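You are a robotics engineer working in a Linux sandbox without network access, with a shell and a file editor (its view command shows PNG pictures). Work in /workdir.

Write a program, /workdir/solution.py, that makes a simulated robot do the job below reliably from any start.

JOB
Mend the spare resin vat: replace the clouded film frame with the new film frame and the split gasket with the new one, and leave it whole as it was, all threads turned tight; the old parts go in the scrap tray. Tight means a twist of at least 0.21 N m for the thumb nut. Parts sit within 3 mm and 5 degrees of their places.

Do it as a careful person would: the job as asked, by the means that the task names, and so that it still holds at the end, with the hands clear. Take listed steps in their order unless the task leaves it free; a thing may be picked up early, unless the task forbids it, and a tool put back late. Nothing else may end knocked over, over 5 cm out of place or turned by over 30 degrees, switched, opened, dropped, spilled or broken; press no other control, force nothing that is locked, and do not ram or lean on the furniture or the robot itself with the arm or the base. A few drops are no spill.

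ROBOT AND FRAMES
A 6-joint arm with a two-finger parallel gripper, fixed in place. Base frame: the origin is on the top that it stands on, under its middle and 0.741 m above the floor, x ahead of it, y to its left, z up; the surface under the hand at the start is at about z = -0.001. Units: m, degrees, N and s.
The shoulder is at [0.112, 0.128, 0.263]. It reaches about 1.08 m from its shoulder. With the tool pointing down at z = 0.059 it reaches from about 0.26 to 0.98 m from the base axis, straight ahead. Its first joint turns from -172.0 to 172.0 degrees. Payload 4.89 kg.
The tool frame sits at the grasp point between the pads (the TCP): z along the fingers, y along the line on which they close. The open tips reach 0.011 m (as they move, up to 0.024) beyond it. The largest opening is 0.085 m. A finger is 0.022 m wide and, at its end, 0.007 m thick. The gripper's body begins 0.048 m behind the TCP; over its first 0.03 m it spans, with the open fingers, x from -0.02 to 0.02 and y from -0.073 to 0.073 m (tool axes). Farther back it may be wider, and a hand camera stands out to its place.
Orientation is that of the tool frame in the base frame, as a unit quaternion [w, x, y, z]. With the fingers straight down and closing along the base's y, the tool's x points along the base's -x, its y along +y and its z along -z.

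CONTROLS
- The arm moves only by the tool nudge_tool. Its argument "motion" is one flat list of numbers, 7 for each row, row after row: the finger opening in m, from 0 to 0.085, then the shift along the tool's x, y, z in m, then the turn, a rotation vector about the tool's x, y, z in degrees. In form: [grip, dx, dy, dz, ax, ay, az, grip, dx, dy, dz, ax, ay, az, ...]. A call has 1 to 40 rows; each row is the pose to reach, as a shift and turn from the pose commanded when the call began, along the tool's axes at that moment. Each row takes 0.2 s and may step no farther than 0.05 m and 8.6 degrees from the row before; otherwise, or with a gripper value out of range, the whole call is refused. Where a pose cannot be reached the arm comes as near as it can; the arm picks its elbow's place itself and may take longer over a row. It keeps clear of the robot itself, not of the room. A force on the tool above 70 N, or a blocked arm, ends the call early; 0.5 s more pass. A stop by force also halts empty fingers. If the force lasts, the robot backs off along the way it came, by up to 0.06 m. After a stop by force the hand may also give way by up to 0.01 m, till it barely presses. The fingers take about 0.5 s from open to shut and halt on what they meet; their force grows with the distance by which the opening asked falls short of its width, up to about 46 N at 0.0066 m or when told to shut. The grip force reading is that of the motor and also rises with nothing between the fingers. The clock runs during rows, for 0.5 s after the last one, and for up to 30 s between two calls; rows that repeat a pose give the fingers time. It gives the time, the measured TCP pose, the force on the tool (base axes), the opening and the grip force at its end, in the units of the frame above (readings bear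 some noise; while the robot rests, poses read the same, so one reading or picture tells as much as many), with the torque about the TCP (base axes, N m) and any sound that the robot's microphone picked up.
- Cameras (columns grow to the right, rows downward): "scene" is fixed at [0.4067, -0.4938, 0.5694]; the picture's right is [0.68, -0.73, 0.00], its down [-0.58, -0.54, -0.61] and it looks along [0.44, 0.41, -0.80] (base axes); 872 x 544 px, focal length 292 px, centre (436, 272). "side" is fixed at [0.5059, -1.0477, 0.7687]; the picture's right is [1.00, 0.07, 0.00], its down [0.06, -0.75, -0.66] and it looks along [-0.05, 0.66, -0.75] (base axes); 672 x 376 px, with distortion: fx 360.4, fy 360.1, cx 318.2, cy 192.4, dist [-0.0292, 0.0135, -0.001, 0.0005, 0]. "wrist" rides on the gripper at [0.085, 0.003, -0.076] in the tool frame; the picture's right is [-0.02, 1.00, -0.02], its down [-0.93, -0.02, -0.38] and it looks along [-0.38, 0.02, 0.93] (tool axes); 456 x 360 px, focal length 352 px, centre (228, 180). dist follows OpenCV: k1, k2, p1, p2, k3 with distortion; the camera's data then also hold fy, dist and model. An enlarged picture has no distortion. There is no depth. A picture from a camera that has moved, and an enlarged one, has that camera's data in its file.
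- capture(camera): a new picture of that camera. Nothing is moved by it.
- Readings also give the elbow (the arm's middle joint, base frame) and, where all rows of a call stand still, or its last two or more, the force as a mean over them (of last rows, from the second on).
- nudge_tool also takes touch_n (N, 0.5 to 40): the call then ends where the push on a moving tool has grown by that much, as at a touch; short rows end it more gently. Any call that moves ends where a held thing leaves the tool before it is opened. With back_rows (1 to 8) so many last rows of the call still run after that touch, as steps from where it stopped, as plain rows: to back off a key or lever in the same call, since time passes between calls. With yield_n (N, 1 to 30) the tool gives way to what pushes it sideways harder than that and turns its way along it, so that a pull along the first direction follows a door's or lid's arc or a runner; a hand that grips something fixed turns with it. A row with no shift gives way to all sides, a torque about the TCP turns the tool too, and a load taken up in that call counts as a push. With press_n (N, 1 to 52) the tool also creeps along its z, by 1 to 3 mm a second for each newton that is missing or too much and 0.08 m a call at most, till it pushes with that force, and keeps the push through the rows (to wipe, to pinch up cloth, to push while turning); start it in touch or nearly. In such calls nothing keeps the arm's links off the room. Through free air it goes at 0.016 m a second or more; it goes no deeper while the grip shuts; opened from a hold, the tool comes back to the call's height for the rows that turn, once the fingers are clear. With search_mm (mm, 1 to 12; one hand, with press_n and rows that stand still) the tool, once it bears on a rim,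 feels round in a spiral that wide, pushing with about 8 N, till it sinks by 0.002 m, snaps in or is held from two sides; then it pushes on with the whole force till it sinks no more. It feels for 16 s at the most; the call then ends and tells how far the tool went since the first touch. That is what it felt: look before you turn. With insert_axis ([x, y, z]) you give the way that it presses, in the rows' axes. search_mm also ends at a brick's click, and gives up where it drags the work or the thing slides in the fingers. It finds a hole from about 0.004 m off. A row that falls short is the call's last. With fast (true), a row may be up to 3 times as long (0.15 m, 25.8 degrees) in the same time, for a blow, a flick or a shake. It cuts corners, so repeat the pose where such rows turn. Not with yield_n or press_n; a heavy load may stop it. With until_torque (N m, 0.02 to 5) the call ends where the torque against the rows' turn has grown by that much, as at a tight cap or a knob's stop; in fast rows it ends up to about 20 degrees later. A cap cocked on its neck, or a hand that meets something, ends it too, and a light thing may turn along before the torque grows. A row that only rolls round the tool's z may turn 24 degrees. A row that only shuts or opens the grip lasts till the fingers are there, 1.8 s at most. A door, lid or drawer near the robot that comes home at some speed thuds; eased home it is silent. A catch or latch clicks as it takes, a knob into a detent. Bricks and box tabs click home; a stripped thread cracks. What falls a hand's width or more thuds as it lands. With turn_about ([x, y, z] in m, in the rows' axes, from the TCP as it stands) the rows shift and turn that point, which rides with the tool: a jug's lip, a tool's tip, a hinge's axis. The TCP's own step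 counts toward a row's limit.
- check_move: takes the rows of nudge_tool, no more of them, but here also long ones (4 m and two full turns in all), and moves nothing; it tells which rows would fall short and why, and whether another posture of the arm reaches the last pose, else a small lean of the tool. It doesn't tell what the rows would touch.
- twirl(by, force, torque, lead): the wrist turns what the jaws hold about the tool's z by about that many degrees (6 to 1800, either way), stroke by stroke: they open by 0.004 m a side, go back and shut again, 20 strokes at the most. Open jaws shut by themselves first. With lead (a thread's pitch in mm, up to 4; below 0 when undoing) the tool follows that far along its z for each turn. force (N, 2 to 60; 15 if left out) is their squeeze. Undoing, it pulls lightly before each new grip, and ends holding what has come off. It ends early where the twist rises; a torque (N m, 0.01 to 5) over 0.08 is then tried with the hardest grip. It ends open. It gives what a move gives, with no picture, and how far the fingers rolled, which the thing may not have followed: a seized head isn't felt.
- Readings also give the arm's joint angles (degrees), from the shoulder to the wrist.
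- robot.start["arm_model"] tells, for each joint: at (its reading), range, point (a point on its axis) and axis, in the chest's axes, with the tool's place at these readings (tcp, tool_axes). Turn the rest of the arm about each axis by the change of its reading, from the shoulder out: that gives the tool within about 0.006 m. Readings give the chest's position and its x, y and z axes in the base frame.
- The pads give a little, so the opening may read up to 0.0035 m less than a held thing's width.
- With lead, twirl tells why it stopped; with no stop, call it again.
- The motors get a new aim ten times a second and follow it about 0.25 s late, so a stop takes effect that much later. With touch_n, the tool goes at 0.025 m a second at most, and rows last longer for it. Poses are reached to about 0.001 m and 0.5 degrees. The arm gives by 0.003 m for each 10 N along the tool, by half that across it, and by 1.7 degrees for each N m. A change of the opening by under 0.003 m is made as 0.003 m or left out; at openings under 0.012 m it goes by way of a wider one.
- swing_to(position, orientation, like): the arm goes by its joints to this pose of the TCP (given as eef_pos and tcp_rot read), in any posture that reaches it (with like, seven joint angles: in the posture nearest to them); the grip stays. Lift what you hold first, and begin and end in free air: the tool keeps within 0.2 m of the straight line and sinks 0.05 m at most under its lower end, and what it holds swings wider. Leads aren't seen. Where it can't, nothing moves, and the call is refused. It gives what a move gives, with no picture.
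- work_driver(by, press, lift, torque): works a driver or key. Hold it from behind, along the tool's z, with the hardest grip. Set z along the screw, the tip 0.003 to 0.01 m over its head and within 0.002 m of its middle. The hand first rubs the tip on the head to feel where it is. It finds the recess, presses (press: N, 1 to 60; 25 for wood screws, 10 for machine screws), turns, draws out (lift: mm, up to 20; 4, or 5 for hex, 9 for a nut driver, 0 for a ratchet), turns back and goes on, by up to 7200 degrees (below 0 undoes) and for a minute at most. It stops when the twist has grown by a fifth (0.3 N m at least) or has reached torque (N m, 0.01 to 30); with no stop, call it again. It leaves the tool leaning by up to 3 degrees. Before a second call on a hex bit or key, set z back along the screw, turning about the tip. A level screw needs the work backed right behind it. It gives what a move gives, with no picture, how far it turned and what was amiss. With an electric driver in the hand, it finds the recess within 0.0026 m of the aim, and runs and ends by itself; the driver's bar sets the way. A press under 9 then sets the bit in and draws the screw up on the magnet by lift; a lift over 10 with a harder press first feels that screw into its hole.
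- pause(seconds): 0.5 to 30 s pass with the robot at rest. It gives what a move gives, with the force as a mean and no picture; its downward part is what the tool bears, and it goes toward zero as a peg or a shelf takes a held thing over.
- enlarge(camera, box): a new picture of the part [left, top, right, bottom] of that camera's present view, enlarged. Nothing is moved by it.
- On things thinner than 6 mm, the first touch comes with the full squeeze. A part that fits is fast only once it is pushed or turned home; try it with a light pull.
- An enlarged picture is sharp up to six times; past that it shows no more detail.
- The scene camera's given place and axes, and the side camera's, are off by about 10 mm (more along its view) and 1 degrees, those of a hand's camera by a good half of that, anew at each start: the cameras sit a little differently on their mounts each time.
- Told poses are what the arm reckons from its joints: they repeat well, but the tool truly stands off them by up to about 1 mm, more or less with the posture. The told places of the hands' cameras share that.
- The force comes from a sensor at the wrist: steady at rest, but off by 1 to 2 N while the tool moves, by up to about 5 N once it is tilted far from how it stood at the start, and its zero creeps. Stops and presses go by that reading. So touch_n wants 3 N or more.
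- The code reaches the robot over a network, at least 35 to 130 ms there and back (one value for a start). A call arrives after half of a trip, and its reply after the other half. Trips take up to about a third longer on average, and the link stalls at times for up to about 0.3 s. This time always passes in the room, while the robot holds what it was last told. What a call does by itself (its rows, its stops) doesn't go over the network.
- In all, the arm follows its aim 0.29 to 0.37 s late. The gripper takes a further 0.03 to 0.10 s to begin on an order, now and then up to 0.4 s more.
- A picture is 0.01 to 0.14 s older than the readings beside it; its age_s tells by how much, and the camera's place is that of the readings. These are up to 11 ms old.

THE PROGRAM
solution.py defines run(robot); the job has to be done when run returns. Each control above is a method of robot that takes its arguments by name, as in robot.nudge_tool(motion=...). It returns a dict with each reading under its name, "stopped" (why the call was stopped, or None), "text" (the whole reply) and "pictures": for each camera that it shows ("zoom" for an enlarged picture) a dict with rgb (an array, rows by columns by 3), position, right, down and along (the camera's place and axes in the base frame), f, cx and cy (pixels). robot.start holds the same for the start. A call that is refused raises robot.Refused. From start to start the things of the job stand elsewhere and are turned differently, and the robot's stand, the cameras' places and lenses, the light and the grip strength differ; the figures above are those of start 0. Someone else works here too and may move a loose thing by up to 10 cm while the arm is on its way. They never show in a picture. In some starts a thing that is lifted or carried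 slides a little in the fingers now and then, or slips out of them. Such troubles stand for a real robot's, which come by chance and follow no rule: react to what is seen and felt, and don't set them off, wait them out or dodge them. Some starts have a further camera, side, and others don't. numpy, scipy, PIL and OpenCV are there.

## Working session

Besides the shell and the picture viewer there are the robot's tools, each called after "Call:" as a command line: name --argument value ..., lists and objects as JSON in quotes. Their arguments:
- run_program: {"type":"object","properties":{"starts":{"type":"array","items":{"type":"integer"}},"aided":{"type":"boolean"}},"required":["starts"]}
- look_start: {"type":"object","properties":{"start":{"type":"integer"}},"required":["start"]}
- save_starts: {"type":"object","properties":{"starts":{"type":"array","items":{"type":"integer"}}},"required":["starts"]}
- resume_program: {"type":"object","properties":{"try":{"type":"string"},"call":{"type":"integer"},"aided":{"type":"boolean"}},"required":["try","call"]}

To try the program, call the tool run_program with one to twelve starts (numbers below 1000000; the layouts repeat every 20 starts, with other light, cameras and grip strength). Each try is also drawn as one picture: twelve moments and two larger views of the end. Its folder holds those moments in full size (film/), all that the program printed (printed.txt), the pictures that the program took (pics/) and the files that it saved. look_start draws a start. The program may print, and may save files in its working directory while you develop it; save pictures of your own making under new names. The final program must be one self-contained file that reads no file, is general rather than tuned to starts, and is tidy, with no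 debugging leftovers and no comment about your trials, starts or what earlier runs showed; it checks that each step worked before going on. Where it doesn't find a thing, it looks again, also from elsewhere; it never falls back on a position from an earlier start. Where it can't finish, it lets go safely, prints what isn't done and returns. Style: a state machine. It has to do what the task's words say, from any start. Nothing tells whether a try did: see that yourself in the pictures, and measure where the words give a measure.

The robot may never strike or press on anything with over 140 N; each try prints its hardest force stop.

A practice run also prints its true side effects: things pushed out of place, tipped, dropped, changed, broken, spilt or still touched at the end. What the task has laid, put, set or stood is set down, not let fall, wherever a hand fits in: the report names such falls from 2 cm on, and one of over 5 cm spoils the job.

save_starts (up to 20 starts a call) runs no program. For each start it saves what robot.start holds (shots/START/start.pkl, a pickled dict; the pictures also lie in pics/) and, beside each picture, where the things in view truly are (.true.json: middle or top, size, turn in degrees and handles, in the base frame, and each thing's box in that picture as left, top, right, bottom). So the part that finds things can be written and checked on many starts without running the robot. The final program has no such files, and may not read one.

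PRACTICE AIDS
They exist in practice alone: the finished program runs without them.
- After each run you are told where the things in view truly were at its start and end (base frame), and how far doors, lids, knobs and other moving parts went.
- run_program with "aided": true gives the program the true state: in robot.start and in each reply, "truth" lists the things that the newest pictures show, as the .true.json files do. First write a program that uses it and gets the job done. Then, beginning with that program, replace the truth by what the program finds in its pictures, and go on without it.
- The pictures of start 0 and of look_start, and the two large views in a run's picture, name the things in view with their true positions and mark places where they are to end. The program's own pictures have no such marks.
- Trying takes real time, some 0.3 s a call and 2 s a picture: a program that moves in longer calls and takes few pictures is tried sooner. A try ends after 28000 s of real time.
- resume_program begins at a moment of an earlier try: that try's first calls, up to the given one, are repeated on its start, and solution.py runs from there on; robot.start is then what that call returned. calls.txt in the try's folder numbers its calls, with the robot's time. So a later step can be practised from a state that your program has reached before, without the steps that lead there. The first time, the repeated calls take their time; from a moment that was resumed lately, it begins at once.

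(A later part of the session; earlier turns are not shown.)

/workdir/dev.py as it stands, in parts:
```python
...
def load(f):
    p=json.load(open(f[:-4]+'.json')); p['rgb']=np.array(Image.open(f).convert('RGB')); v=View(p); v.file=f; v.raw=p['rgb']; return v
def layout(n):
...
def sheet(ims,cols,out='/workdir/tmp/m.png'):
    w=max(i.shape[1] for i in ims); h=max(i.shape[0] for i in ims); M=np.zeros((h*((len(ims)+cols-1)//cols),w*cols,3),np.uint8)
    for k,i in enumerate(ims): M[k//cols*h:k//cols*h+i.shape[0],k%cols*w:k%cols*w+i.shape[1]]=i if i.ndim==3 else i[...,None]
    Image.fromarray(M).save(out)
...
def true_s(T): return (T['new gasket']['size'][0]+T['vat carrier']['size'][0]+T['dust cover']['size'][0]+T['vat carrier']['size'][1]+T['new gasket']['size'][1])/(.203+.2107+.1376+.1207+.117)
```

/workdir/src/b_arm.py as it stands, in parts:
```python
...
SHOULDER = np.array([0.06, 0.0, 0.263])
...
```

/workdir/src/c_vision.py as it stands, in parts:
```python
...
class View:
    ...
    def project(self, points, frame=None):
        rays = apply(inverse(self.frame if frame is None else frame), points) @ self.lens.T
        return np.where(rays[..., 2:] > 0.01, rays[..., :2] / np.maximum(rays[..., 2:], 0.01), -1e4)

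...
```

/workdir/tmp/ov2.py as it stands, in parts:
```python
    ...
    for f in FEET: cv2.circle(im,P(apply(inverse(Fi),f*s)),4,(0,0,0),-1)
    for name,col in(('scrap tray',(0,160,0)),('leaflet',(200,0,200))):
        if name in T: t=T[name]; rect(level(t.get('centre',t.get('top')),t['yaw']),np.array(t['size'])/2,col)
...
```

View /workdir/tmp/m.png

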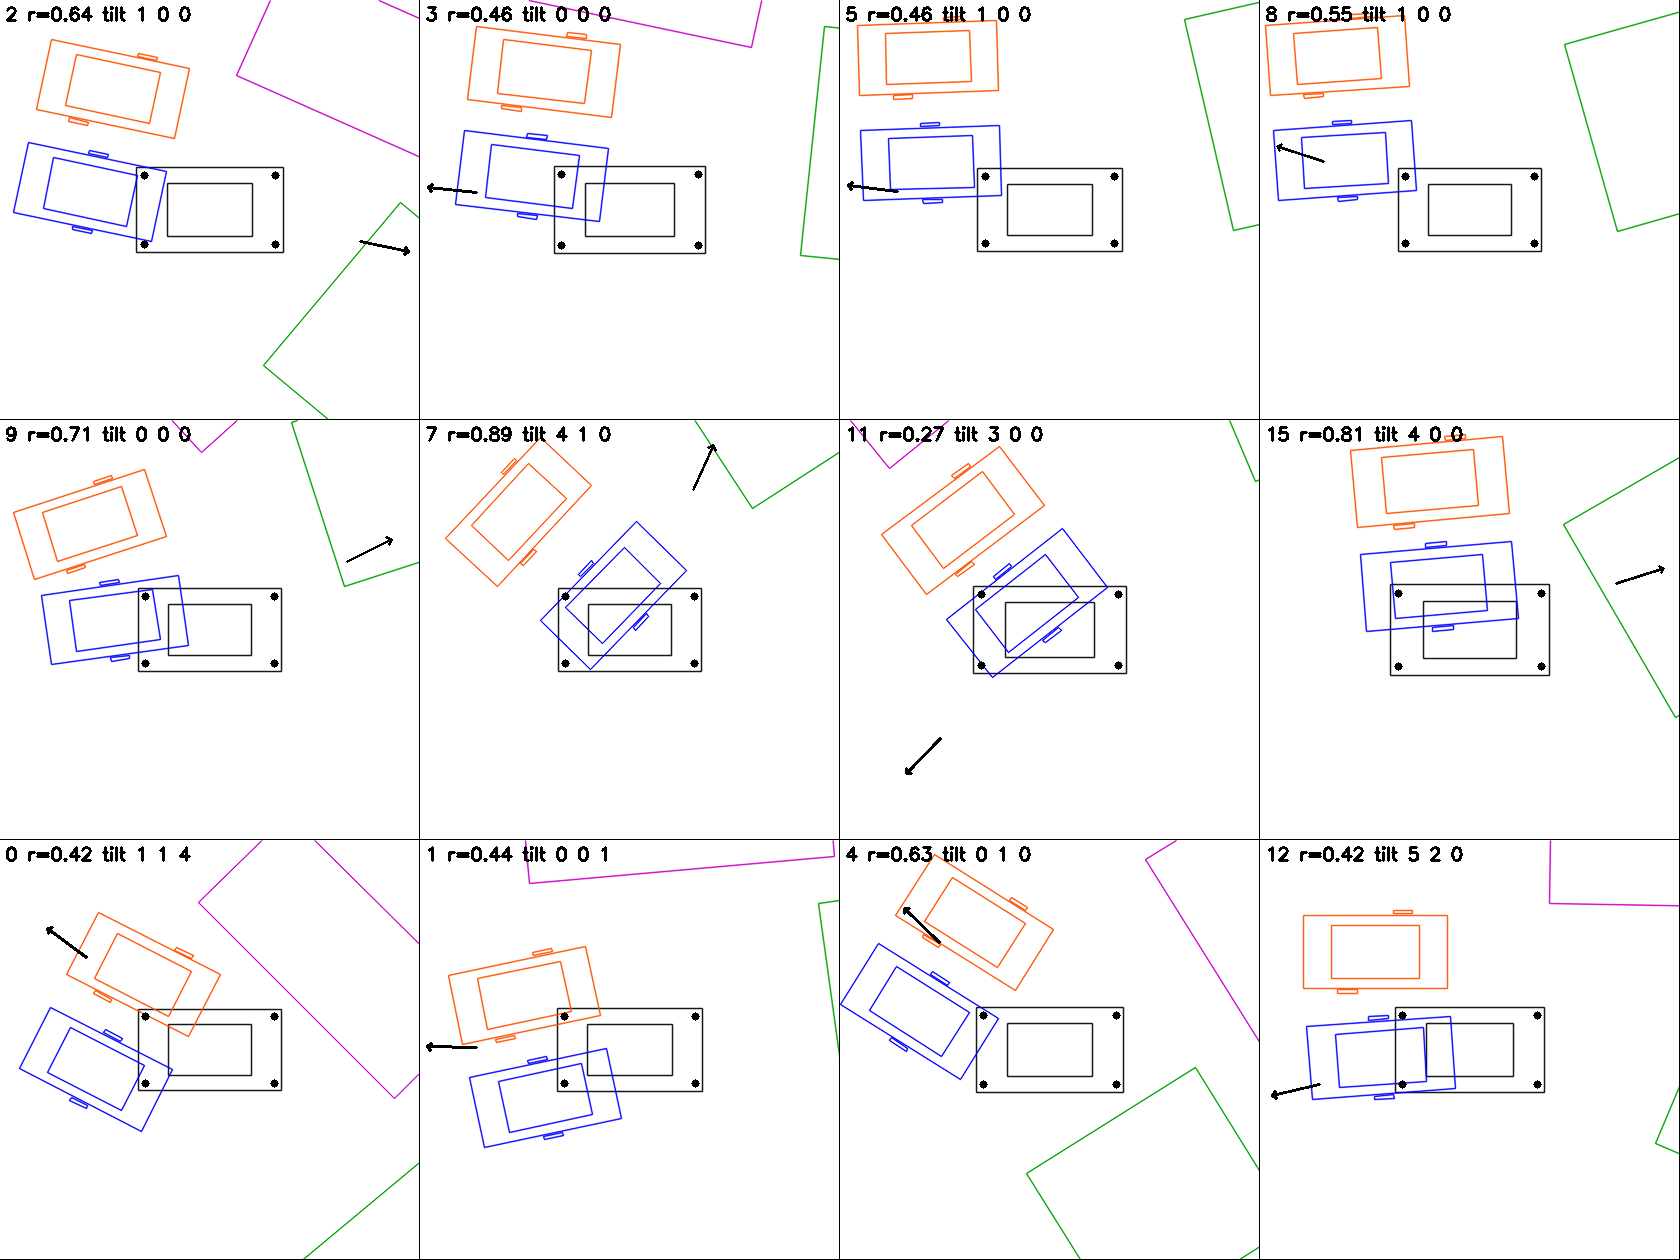

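```bash
cd /workdir && cat > tmp/t8.py <<'E'
from dev import *
ims=[]
for n in (13,14,17,18,19,6,2,36):
    T=layout(n); t=T['scrap tray']; c=np.array(t['top']); print(n,t['size'],round(true_s(T),3),round(np.linalg.norm((c-SHOULDER)[:2]),2))
    for cam in('scene','side'):
        f=f'shots/{n}/pics/000_{cam}.png'
        if not os.path.exists(f): ims.append(np.zeros((300,300,3),np.uint8)); continue
        v=load(f); p=v.project(c); h=int(v.lens[0,0]*.3/np.linalg.norm(c-v.frame[:3,3]))
        im=cv2.getRectSubPix(v.raw,(2*h,2*h),tuple(p)); im=cv2.resize(im,(400,400),interpolation=cv2.INTER_CUBIC); cv2.putText(im,str(n),(5,20),0,.7,(255,0,0),2); ims.append(im)
sheet(ims,4)
print([(n,layout(n)['scrap tray']['size'],round(true_s(layout(n)),2)) for n in range(20)])
E
./py tmp/t8.py
```

```text
Traceback (most recent call last):
  File "/workdir/tmp/t8.py", line 4, in <module>
    T=layout(n); t=T['scrap tray']; c=np.array(t['top']); print(n,t['size'],round(true_s(T),3),round(np.linalg.norm((c-SHOULDER)[:2]),2))
                                               ~^^^^^^^
KeyError: 'top'
```

View /workdir/tmp/m.png

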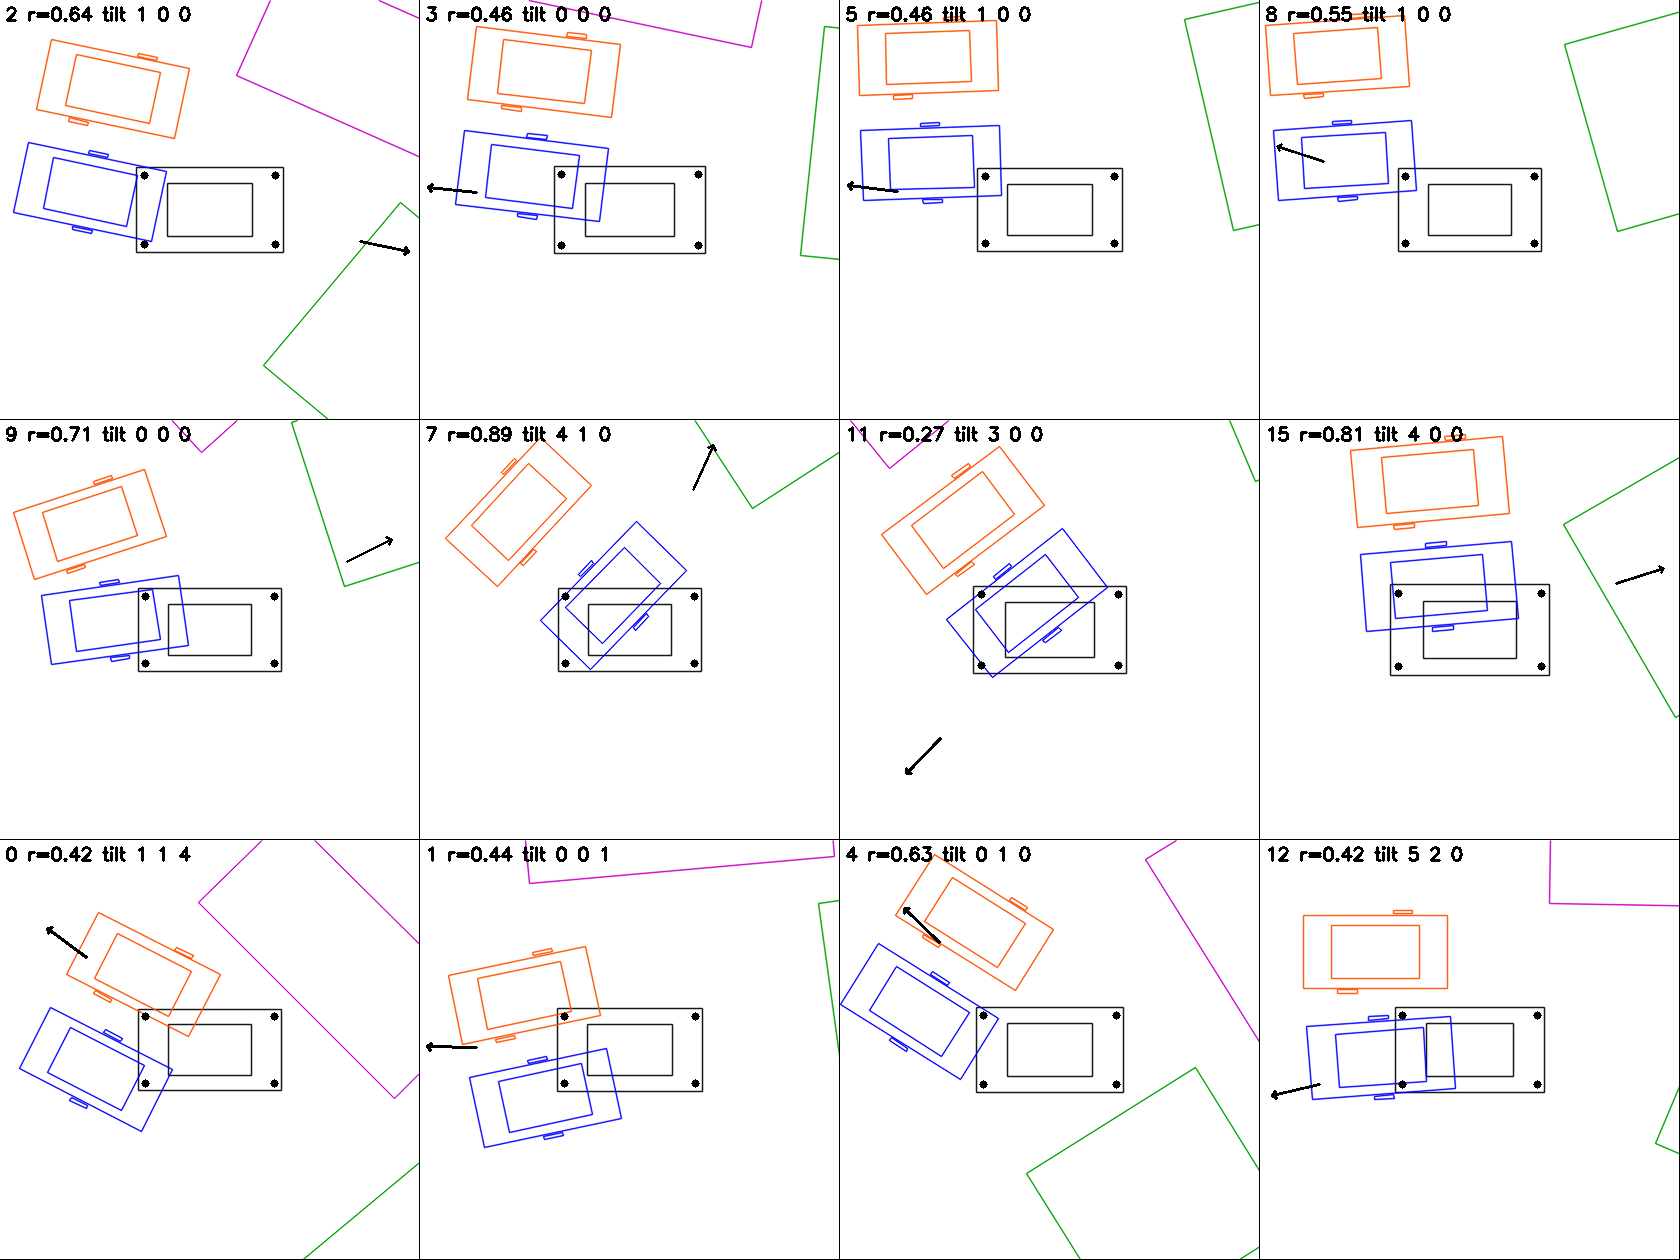

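```bash
cd /workdir && sed -i "s/c=np.array(t\['top'\])/c=np.array(t.get('centre',t.get('top')))/; s/(400,400)/(330,330)/" tmp/t8.py && ./py tmp/t8.py
```

```text
13 [0.274, 0.302, 0.03] 0.995 0.31
14 [0.243, 0.281] 0.987 0.27
17 [0.251, 0.325, 0.03] 1.044 0.29
18 [0.261, 0.309] 0.972 0.31
19 [0.273, 0.287, 0.029] 1.019 0.29
6 [0.259, 0.299, 0.029] 0.999 0.37
2 [0.277, 0.304, 0.032] 0.992 0.35
36 [0.258, 0.288, 0.031] 1.068 0.38
[(0, [0.248, 0.324], 0.96), (1, [0.255, 0.323], 0.99), (2, [0.277, 0.304, 0.032], 0.99), (3, [0.244, 0.328, 0.028], 1.02), (4, [0.266, 0.284], 0.99), (5, [0.238, 0.31], 0.98), (6, [0.259, 0.299, 0.029], 1.0), (7, [0.256, 0.301, 0.032], 0.97), (8, [0.233, 0.278], 0.97), (9, [0.247, 0.31, 0.028], 0.97), (10, [0.258, 0.277], 1.0), (11, [0.243, 0.32, 0.031], 1.03), (12, [0.271, 0.298, 0.032], 1.01), (13, [0.274, 0.302, 0.03], 0.99), (14, [0.243, 0.281], 0.99), (15, [0.246, 0.318, 0.03], 1.07), (16, [0.258, 0.288, 0.031], 1.07), (17, [0.251, 0.325, 0.03], 1.04), (18, [0.261, 0.309], 0.97), (19, [0.273, 0.287, 0.029], 1.02)]
```

View /workdir/tmp/m.png

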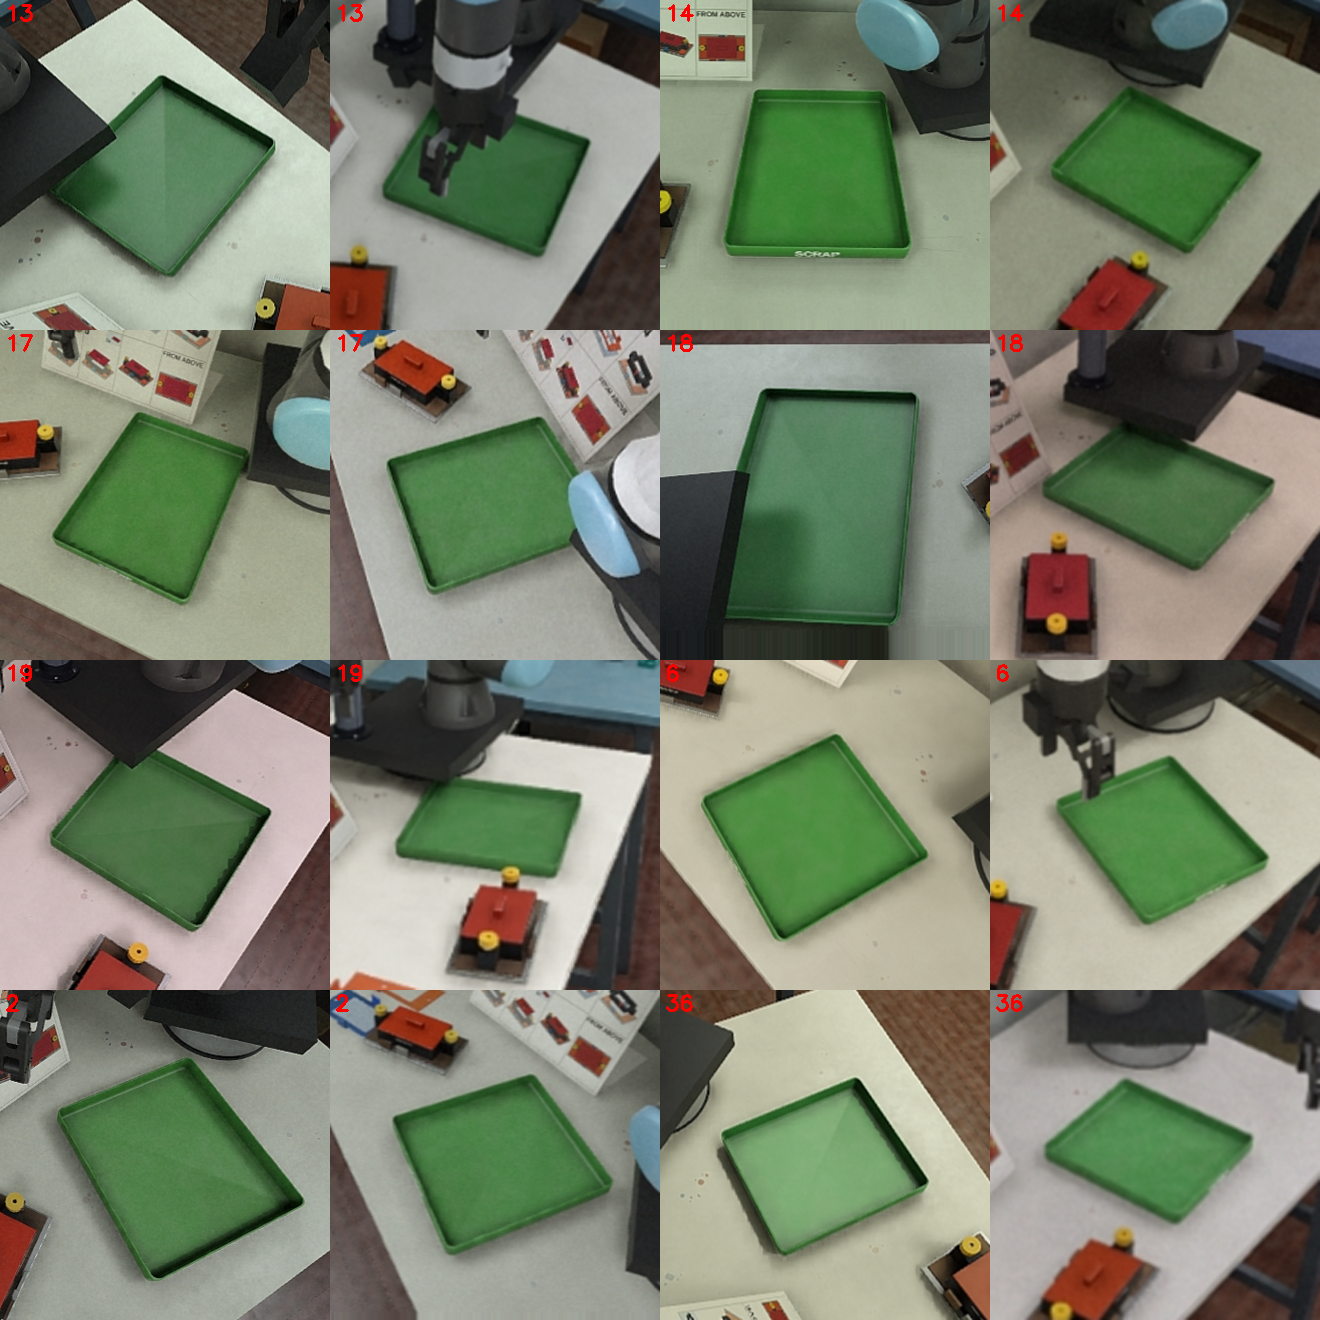

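```bash
cd /workdir && cat > tmp/t9.py <<'E'
from dev import *
ims=[]
box=eval(sys.argv[1])
for n,cam in ((13,'scene'),(19,'scene'),(19,'side'),(18,'side'),(14,'side'),(17,'scene'),(0,'scene'),(36,'side')):
    v=load(f'shots/{n}/pics/000_{cam}.png'); c=np.array([.06,0,.08]); k=2
    im=cv2.resize(np.clip(v.rgb**.6*220,0,255).astype(np.uint8),None,fx=k,fy=k,interpolation=cv2.INTER_CUBIC)
    for z in box[2]:
        P=v.project(np.array([(box[0][a],box[1][b],z) for a,b in((0,0),(0,1),(1,1),(1,0))]))*k; cv2.polylines(im,[P.astype(np.int32)],True,(255,0,0),1)
    p=v.project(c)*k; h=int(v.lens[0,0]*.3/np.linalg.norm(c-v.frame[:3,3]))*k
    im=cv2.resize(cv2.getRectSubPix(im,(2*h,2*h),tuple(p)),(400,400),interpolation=cv2.INTER_AREA); ims.append(im)
sheet(ims,4)
E
./py tmp/t9.py "[(-.17,.17),(-.2,.11),(.06,.10)]"
```

```text
(no output)
```

View /workdir/tmp/m.png

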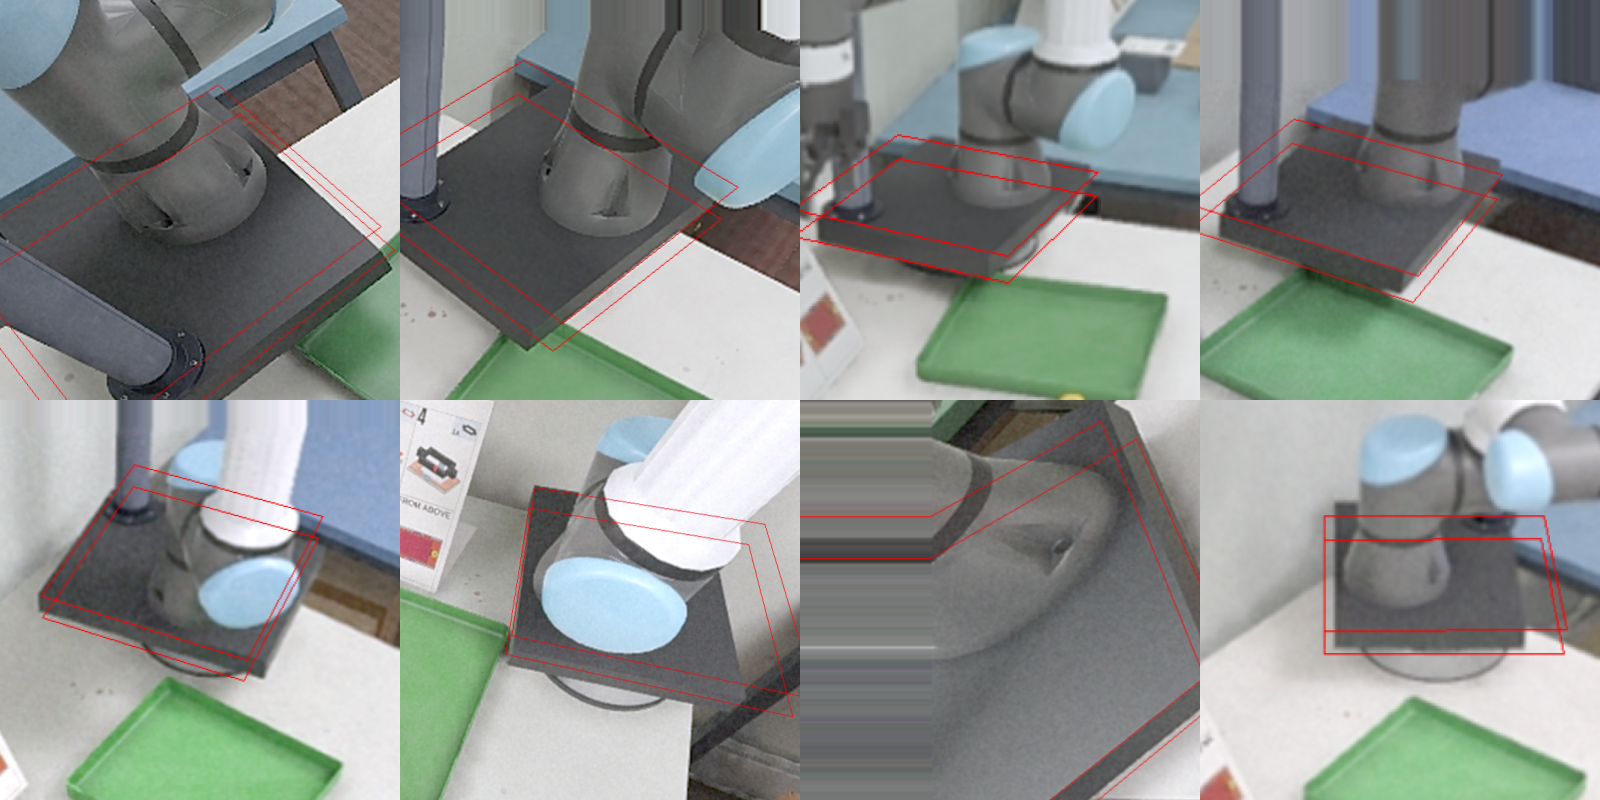

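```bash
cd /workdir
cat runs/013_start10/solution.py | grep -v "^import\|^from" | tail -60; cut -c1-220 runs/013_start10/printed.txt | head -50
```

```text
    return robot.enlarge(camera='wrist',box=zoom) if zoom else robot.capture(camera='wrist')
def heading(yaw): return np.array([np.cos(np.radians(yaw)),np.sin(np.radians(yaw)),0])
Z=np.array([0,0,1.])
def j1at(c): return np.degrees(np.arctan2(c[1],c[0]-0.06)-np.arcsin(0.134/np.hypot(c[1],c[0]-0.06)))
def wrap(x): return (x+180)%360-180
def best(c,yaw): return yaw if abs(wrap(j1at(c)+180-yaw))<=90 else yaw+180
def travel(a,p,yaw,grip=None,h=0.3):
    cur=np.degrees(np.arctan2(a.R[1,0],a.R[0,0]))
    a.go([a.p[0],a.p[1],h],Rdown(cur))
    want=wrap(j1at(p)+180-yaw); d=(j1at(p)-want)-(a.last['joint angles'][0]-j6(a))
    p0=a.p; q=np.array([p[0],p[1],h])
    a.go((p0+q)/2,Rdown(cur+d/2),grip); a.go(q,Rdown(yaw)); a.go(p)
def run(robot):
    a=Arm(robot)
    a.go([0.5,0.0,0.3],Rdown(180))
    T={}
    for cam in ('side','scene'):
        for t in robot.capture(camera=cam)['truth']: T[t['name']]=t
    print([(k,t.get('centre'),t['yaw']) for k,t in T.items()])
    c=np.array([0.589,0.1555,0]); u=heading(39); v=heading(129); R=Rdown(39+180)
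    for name,off,zz in (('new film frame',0,0.038),('new gasket',0.039,0.041)):
        t=T[name]; y=t['yaw']
        if abs(wrap(y-39))>90: y+=180
        g=np.array(t['centre'])*[1,1,0]+heading(y)*off+heading(y+90)*0.056
        a.go(g+Z*0.15,Rdown(y+180),0.02)
        a.go(g+Z*0.06); a.go(g+Z*0.028,step=0.005,touch_n=5); a.show('at tab')
        a.go(grip=0); a.show('gripped')
        a.go(g+Z*0.12)
        tr(robot.capture(camera='wrist'),name)
        g=c+v*0.056+u*off
        a.go(g+Z*0.12,R); a.go(g+Z*0.095,R,hold=2); a.show(f'above {mf(a)}')
        tr(robot.capture(camera='wrist'),name)
        a.go(g+Z*(zz-0.003),R,step=0.002,touch_n=4); a.show('down')
        tr(robot.capture(camera='wrist'),name,'vat carrier')
        if a.p[2]>zz+0.005:
            rows(a,[[0,0,0,0,0,0,0]]*3,press_n=4,search_mm=4); print(a.last['text'][:300])
            a.go([a.p[0],a.p[1],zz-0.003],step=0.002,touch_n=4); a.show('down')
        a.go(grip=0.016); a.go(g+Z*0.15)
        tr(robot.capture(camera='wrist'),name,'vat carrier')
    t=T['vat body']; y=t['yaw']
    g=np.array([0.841,0.317,0])+v*0.12
    a.go(g+Z*0.15,R,0.024); a.go(g+Z*0.07); a.go(g+Z*0.04,step=0.005,touch_n=5); a.go(grip=0); a.show('body')
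    a.go(g+Z*0.13); g=c+v*0.042
    a.go(g+Z*0.13,R); a.go(g+Z*0.107,R,hold=2); a.show(f'above {mf(a)}')
    tr(robot.capture(camera='wrist'),'vat body')
    a.go(g+Z*0.052,R,step=0.002,touch_n=7); a.show('down')
    tr(robot.capture(camera='wrist'),'vat body','vat carrier')
    if a.p[2]>0.062:
        rows(a,[[0,0,0,0,0,0,0]]*3,press_n=4,search_mm=4); print(a.last['text'][:300])
        a.go([a.p[0],a.p[1],0.052],step=0.002,touch_n=7); a.show('down')
    a.go(grip=0.024); a.go(g+Z*0.15)
    tr(robot.capture(camera='wrist'),'vat body','vat carrier')
    # nut
    g=np.array([0.62,0.33,0])
    a.go(g+Z*0.12,R,0.036); a.go(g+Z*0.05); a.go(g+Z*0.029,step=0.005,touch_n=5); a.go(grip=0); a.show('nut')
    a.go(g+Z*0.12); g=c-u*0.089
    a.go(g+Z*0.12,R); roll(a,-168-j6(a),0)
    a.go(g+Z*0.095,hold=2); a.show(f'above {mf(a)}')
    a.go(g+Z*0.075,step=0.001,touch_n=4); a.show('down')
    tr(robot.capture(camera='wrist'),'thumb nut','vat carrier')
[('vat carrier', [0.589, 0.156, 0.028], 39.0), ('new film frame', [0.348, 0.106, 0.008], 25.0), ('new gasket', [0.285, 0.242, 0.008], 25.0), ('vat body', [0.794, 0.378, 0.034], 40.0), ('dust cover', [0.501, 0.341, 0.011]
at tab 339.9 [0.3238, 0.1568, 0.0272] F [0.0, 0.0, 0.6] T [-0.02, 0.04, 0.01] w 0.0205 0.1 None
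gripped 341.0 [0.3249, 0.1566, 0.0278] F [0.6, 0.2, 0.4] T [0.02, 0.08, 0.0] w 0.0047 41.0 None
   TRUTH [('new film frame', [0.348, 0.106, 0.101], 25.0, 0)]
above [0.3, 0.22, -0.62] 345.9 [0.5536, 0.1989, 0.0946] F [0.0, 0.0, -0.3] T [0.03, 0.06, 0.01] w 0.0047 41.1 None
   TRUTH [('new film frame', [0.589, 0.156, 0.075], 39.0, 0)]
down 352.9 [0.5532, 0.1993, 0.0379] F [0.2, 0.2, 1.0] T [-0.1, 0.0, 0.02] w 0.0047 40.9 stopped in row 30: the force on the tool changed by as much as was asked; the commanded pose now lies on the row's line, as far alon
   TRUTH [('vat carrier', [0.589, 0.156, 0.028], 39.0, 0), ('new film frame', [0.589, 0.156, 0.019], 39.0, 0)]
   TRUTH [('vat carrier', [0.589, 0.156, 0.028], 39.0, 0), ('new film frame', [0.589, 0.156, 0.019], 39.0, 0)]
at tab 362.9 [0.2962, 0.3092, 0.0284] F [-0.1, 0.1, 0.5] T [-0.04, 0.02, 0.01] w 0.0202 0.0 None
gripped 364.1 [0.2961, 0.3092, 0.0284] F [-0.4, 0.1, 1.0] T [-0.12, 0.04, -0.04] w 0.0047 41.3 None
   TRUTH [('new gasket', [0.286, 0.242, 0.1], 25.0, 0)]
above [0.21, 0.11, -0.19] 369.1 [0.5833, 0.2238, 0.095] F [-0.2, 0.1, 0.0] T [0.01, -0.01, 0.0] w 0.0047 41.0 None
   TRUTH [('new gasket', [0.589, 0.156, 0.075], 39.0, 0)]
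down 371.0 [0.5836, 0.2239, 0.0884] F [-0.7, -0.3, 0.1] T [0.0, -0.01, -0.02] w 0.0047 40.2 stopped in row 6: the force on the tool changed by as much as was asked; the commanded pose now lies on the row's line, as far a
   TRUTH [('vat carrier', [0.589, 0.156, 0.028], 39.0, 0), ('new gasket', [0.59, 0.157, 0.069], 39.0, 0)]
clock: 380.0
eef_pos: [0.5826, 0.2233, 0.0417]
tcp_rot: [0.001, -0.334, 0.943, -0.002]
contact_force: [-0.1, -0.8, 3.9]
mean force: [-0.26, 0.14, 1.18]
wrist_torque: [0.1, -0.11, -0.02]
width: 0.0047
grip_force: 41.1
joint angles: [9.6, 34.5, 0.0, 112.9, 147.5, 90.1, -29.4]
elbow: [0.2959, 0.0469, 0
down 381.0 [0.5823, 0.2234, 0.0417] F [0.5, 0.2, 0.9] T [0.06, -0.02, 0.01] w 0.0047 41.0 stopped in row 2: the force on the tool changed by as much as was asked; the commanded pose now lies on the row's line, as far alo
   TRUTH [('vat carrier', [0.589, 0.156, 0.028], 39.0, 0), ('new gasket', [0.588, 0.156, 0.022], 39.0, 0)]
body 390.8 [0.7653, 0.4099, 0.04] F [-0.3, 0.3, 0.5] T [0.05, 0.1, 0.01] w 0.0083 43.7 None
above [0.35, -0.05, -3.46] 396.5 [0.5625, 0.1888, 0.1078] F [0.1, -0.1, -3.0] T [0.12, 0.13, 0.02] w 0.0083 43.4 None
   TRUTH [('vat body', [0.59, 0.158, 0.113], 39.0, 1)]
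down 401.9 [0.563, 0.1889, 0.0685] F [-0.8, 0.0, -1.2] T [0.16, -0.12, 0.04] w 0.0083 43.2 stopped in row 23: the force on the tool changed by as much as was asked; the commanded pose now lies on the row's line, as far a
   TRUTH [('vat carrier', [0.589, 0.156, 0.028], 39.0, 0), ('vat body', [0.591, 0.158, 0.075], 39.0, 0)]
clock: 408.9
eef_pos: [0.5611, 0.1871, 0.0478]
tcp_rot: [-0.025, -0.329, 0.944, 0.001]
contact_force: [-0.1, -0.9, -1.6]
mean force: [-0.44, 0.07, -1.08]
wrist_torque: [0.13, 0.11, 0.01]
width: 0.0083
grip_force: 43.9
joint angles: [6.2, 31.4, 0.0, 116.3, 144.9, 90.5, -32.2]
elbow: [0.2789, 0.0309, 
down 410.3 [0.5615, 0.1875, 0.0516] F [-0.3, -0.1, -3.6] T [0.1, 0.12, -0.01] w 0.0083 43.9 None
   TRUTH [('vat carrier', [0.588, 0.156, 0.028], 39.0, 0), ('vat body', [0.588, 0.156, 0.03], 39.0, 0)]
nut 418.6 [0.6199, 0.33, 0.029] F [0.1, 0.3, 1.1] T [-0.07, 0.08, 0.01] w 0.0259 44.1 None
above [0.29, 0.1, 0.38] 425.2 [0.5203, 0.0996, 0.0949] F [0.1, 0.0, 0.6] T [-0.04, 0.04, 0.01] w 0.0259 43.9 None
down 428.4 [0.5199, 0.0996, 0.0843] F [0.7, -0.2, -2.1] T [0.0, 0.03, 0.01] w 0.0259 44.0 stopped in row 13: the force on the tool changed by as much as was asked; the commanded pose now lies on the row's line, as far al
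   TRUTH [('vat carrier', [0.588, 0.156, 0.028], 39.0, 0), ('thumb nut', [0.519, 0.1, 0.062], -153.0, 0), ('thumb nut', [0.631, 0.39, 0.007], 60.0, 0)]
```

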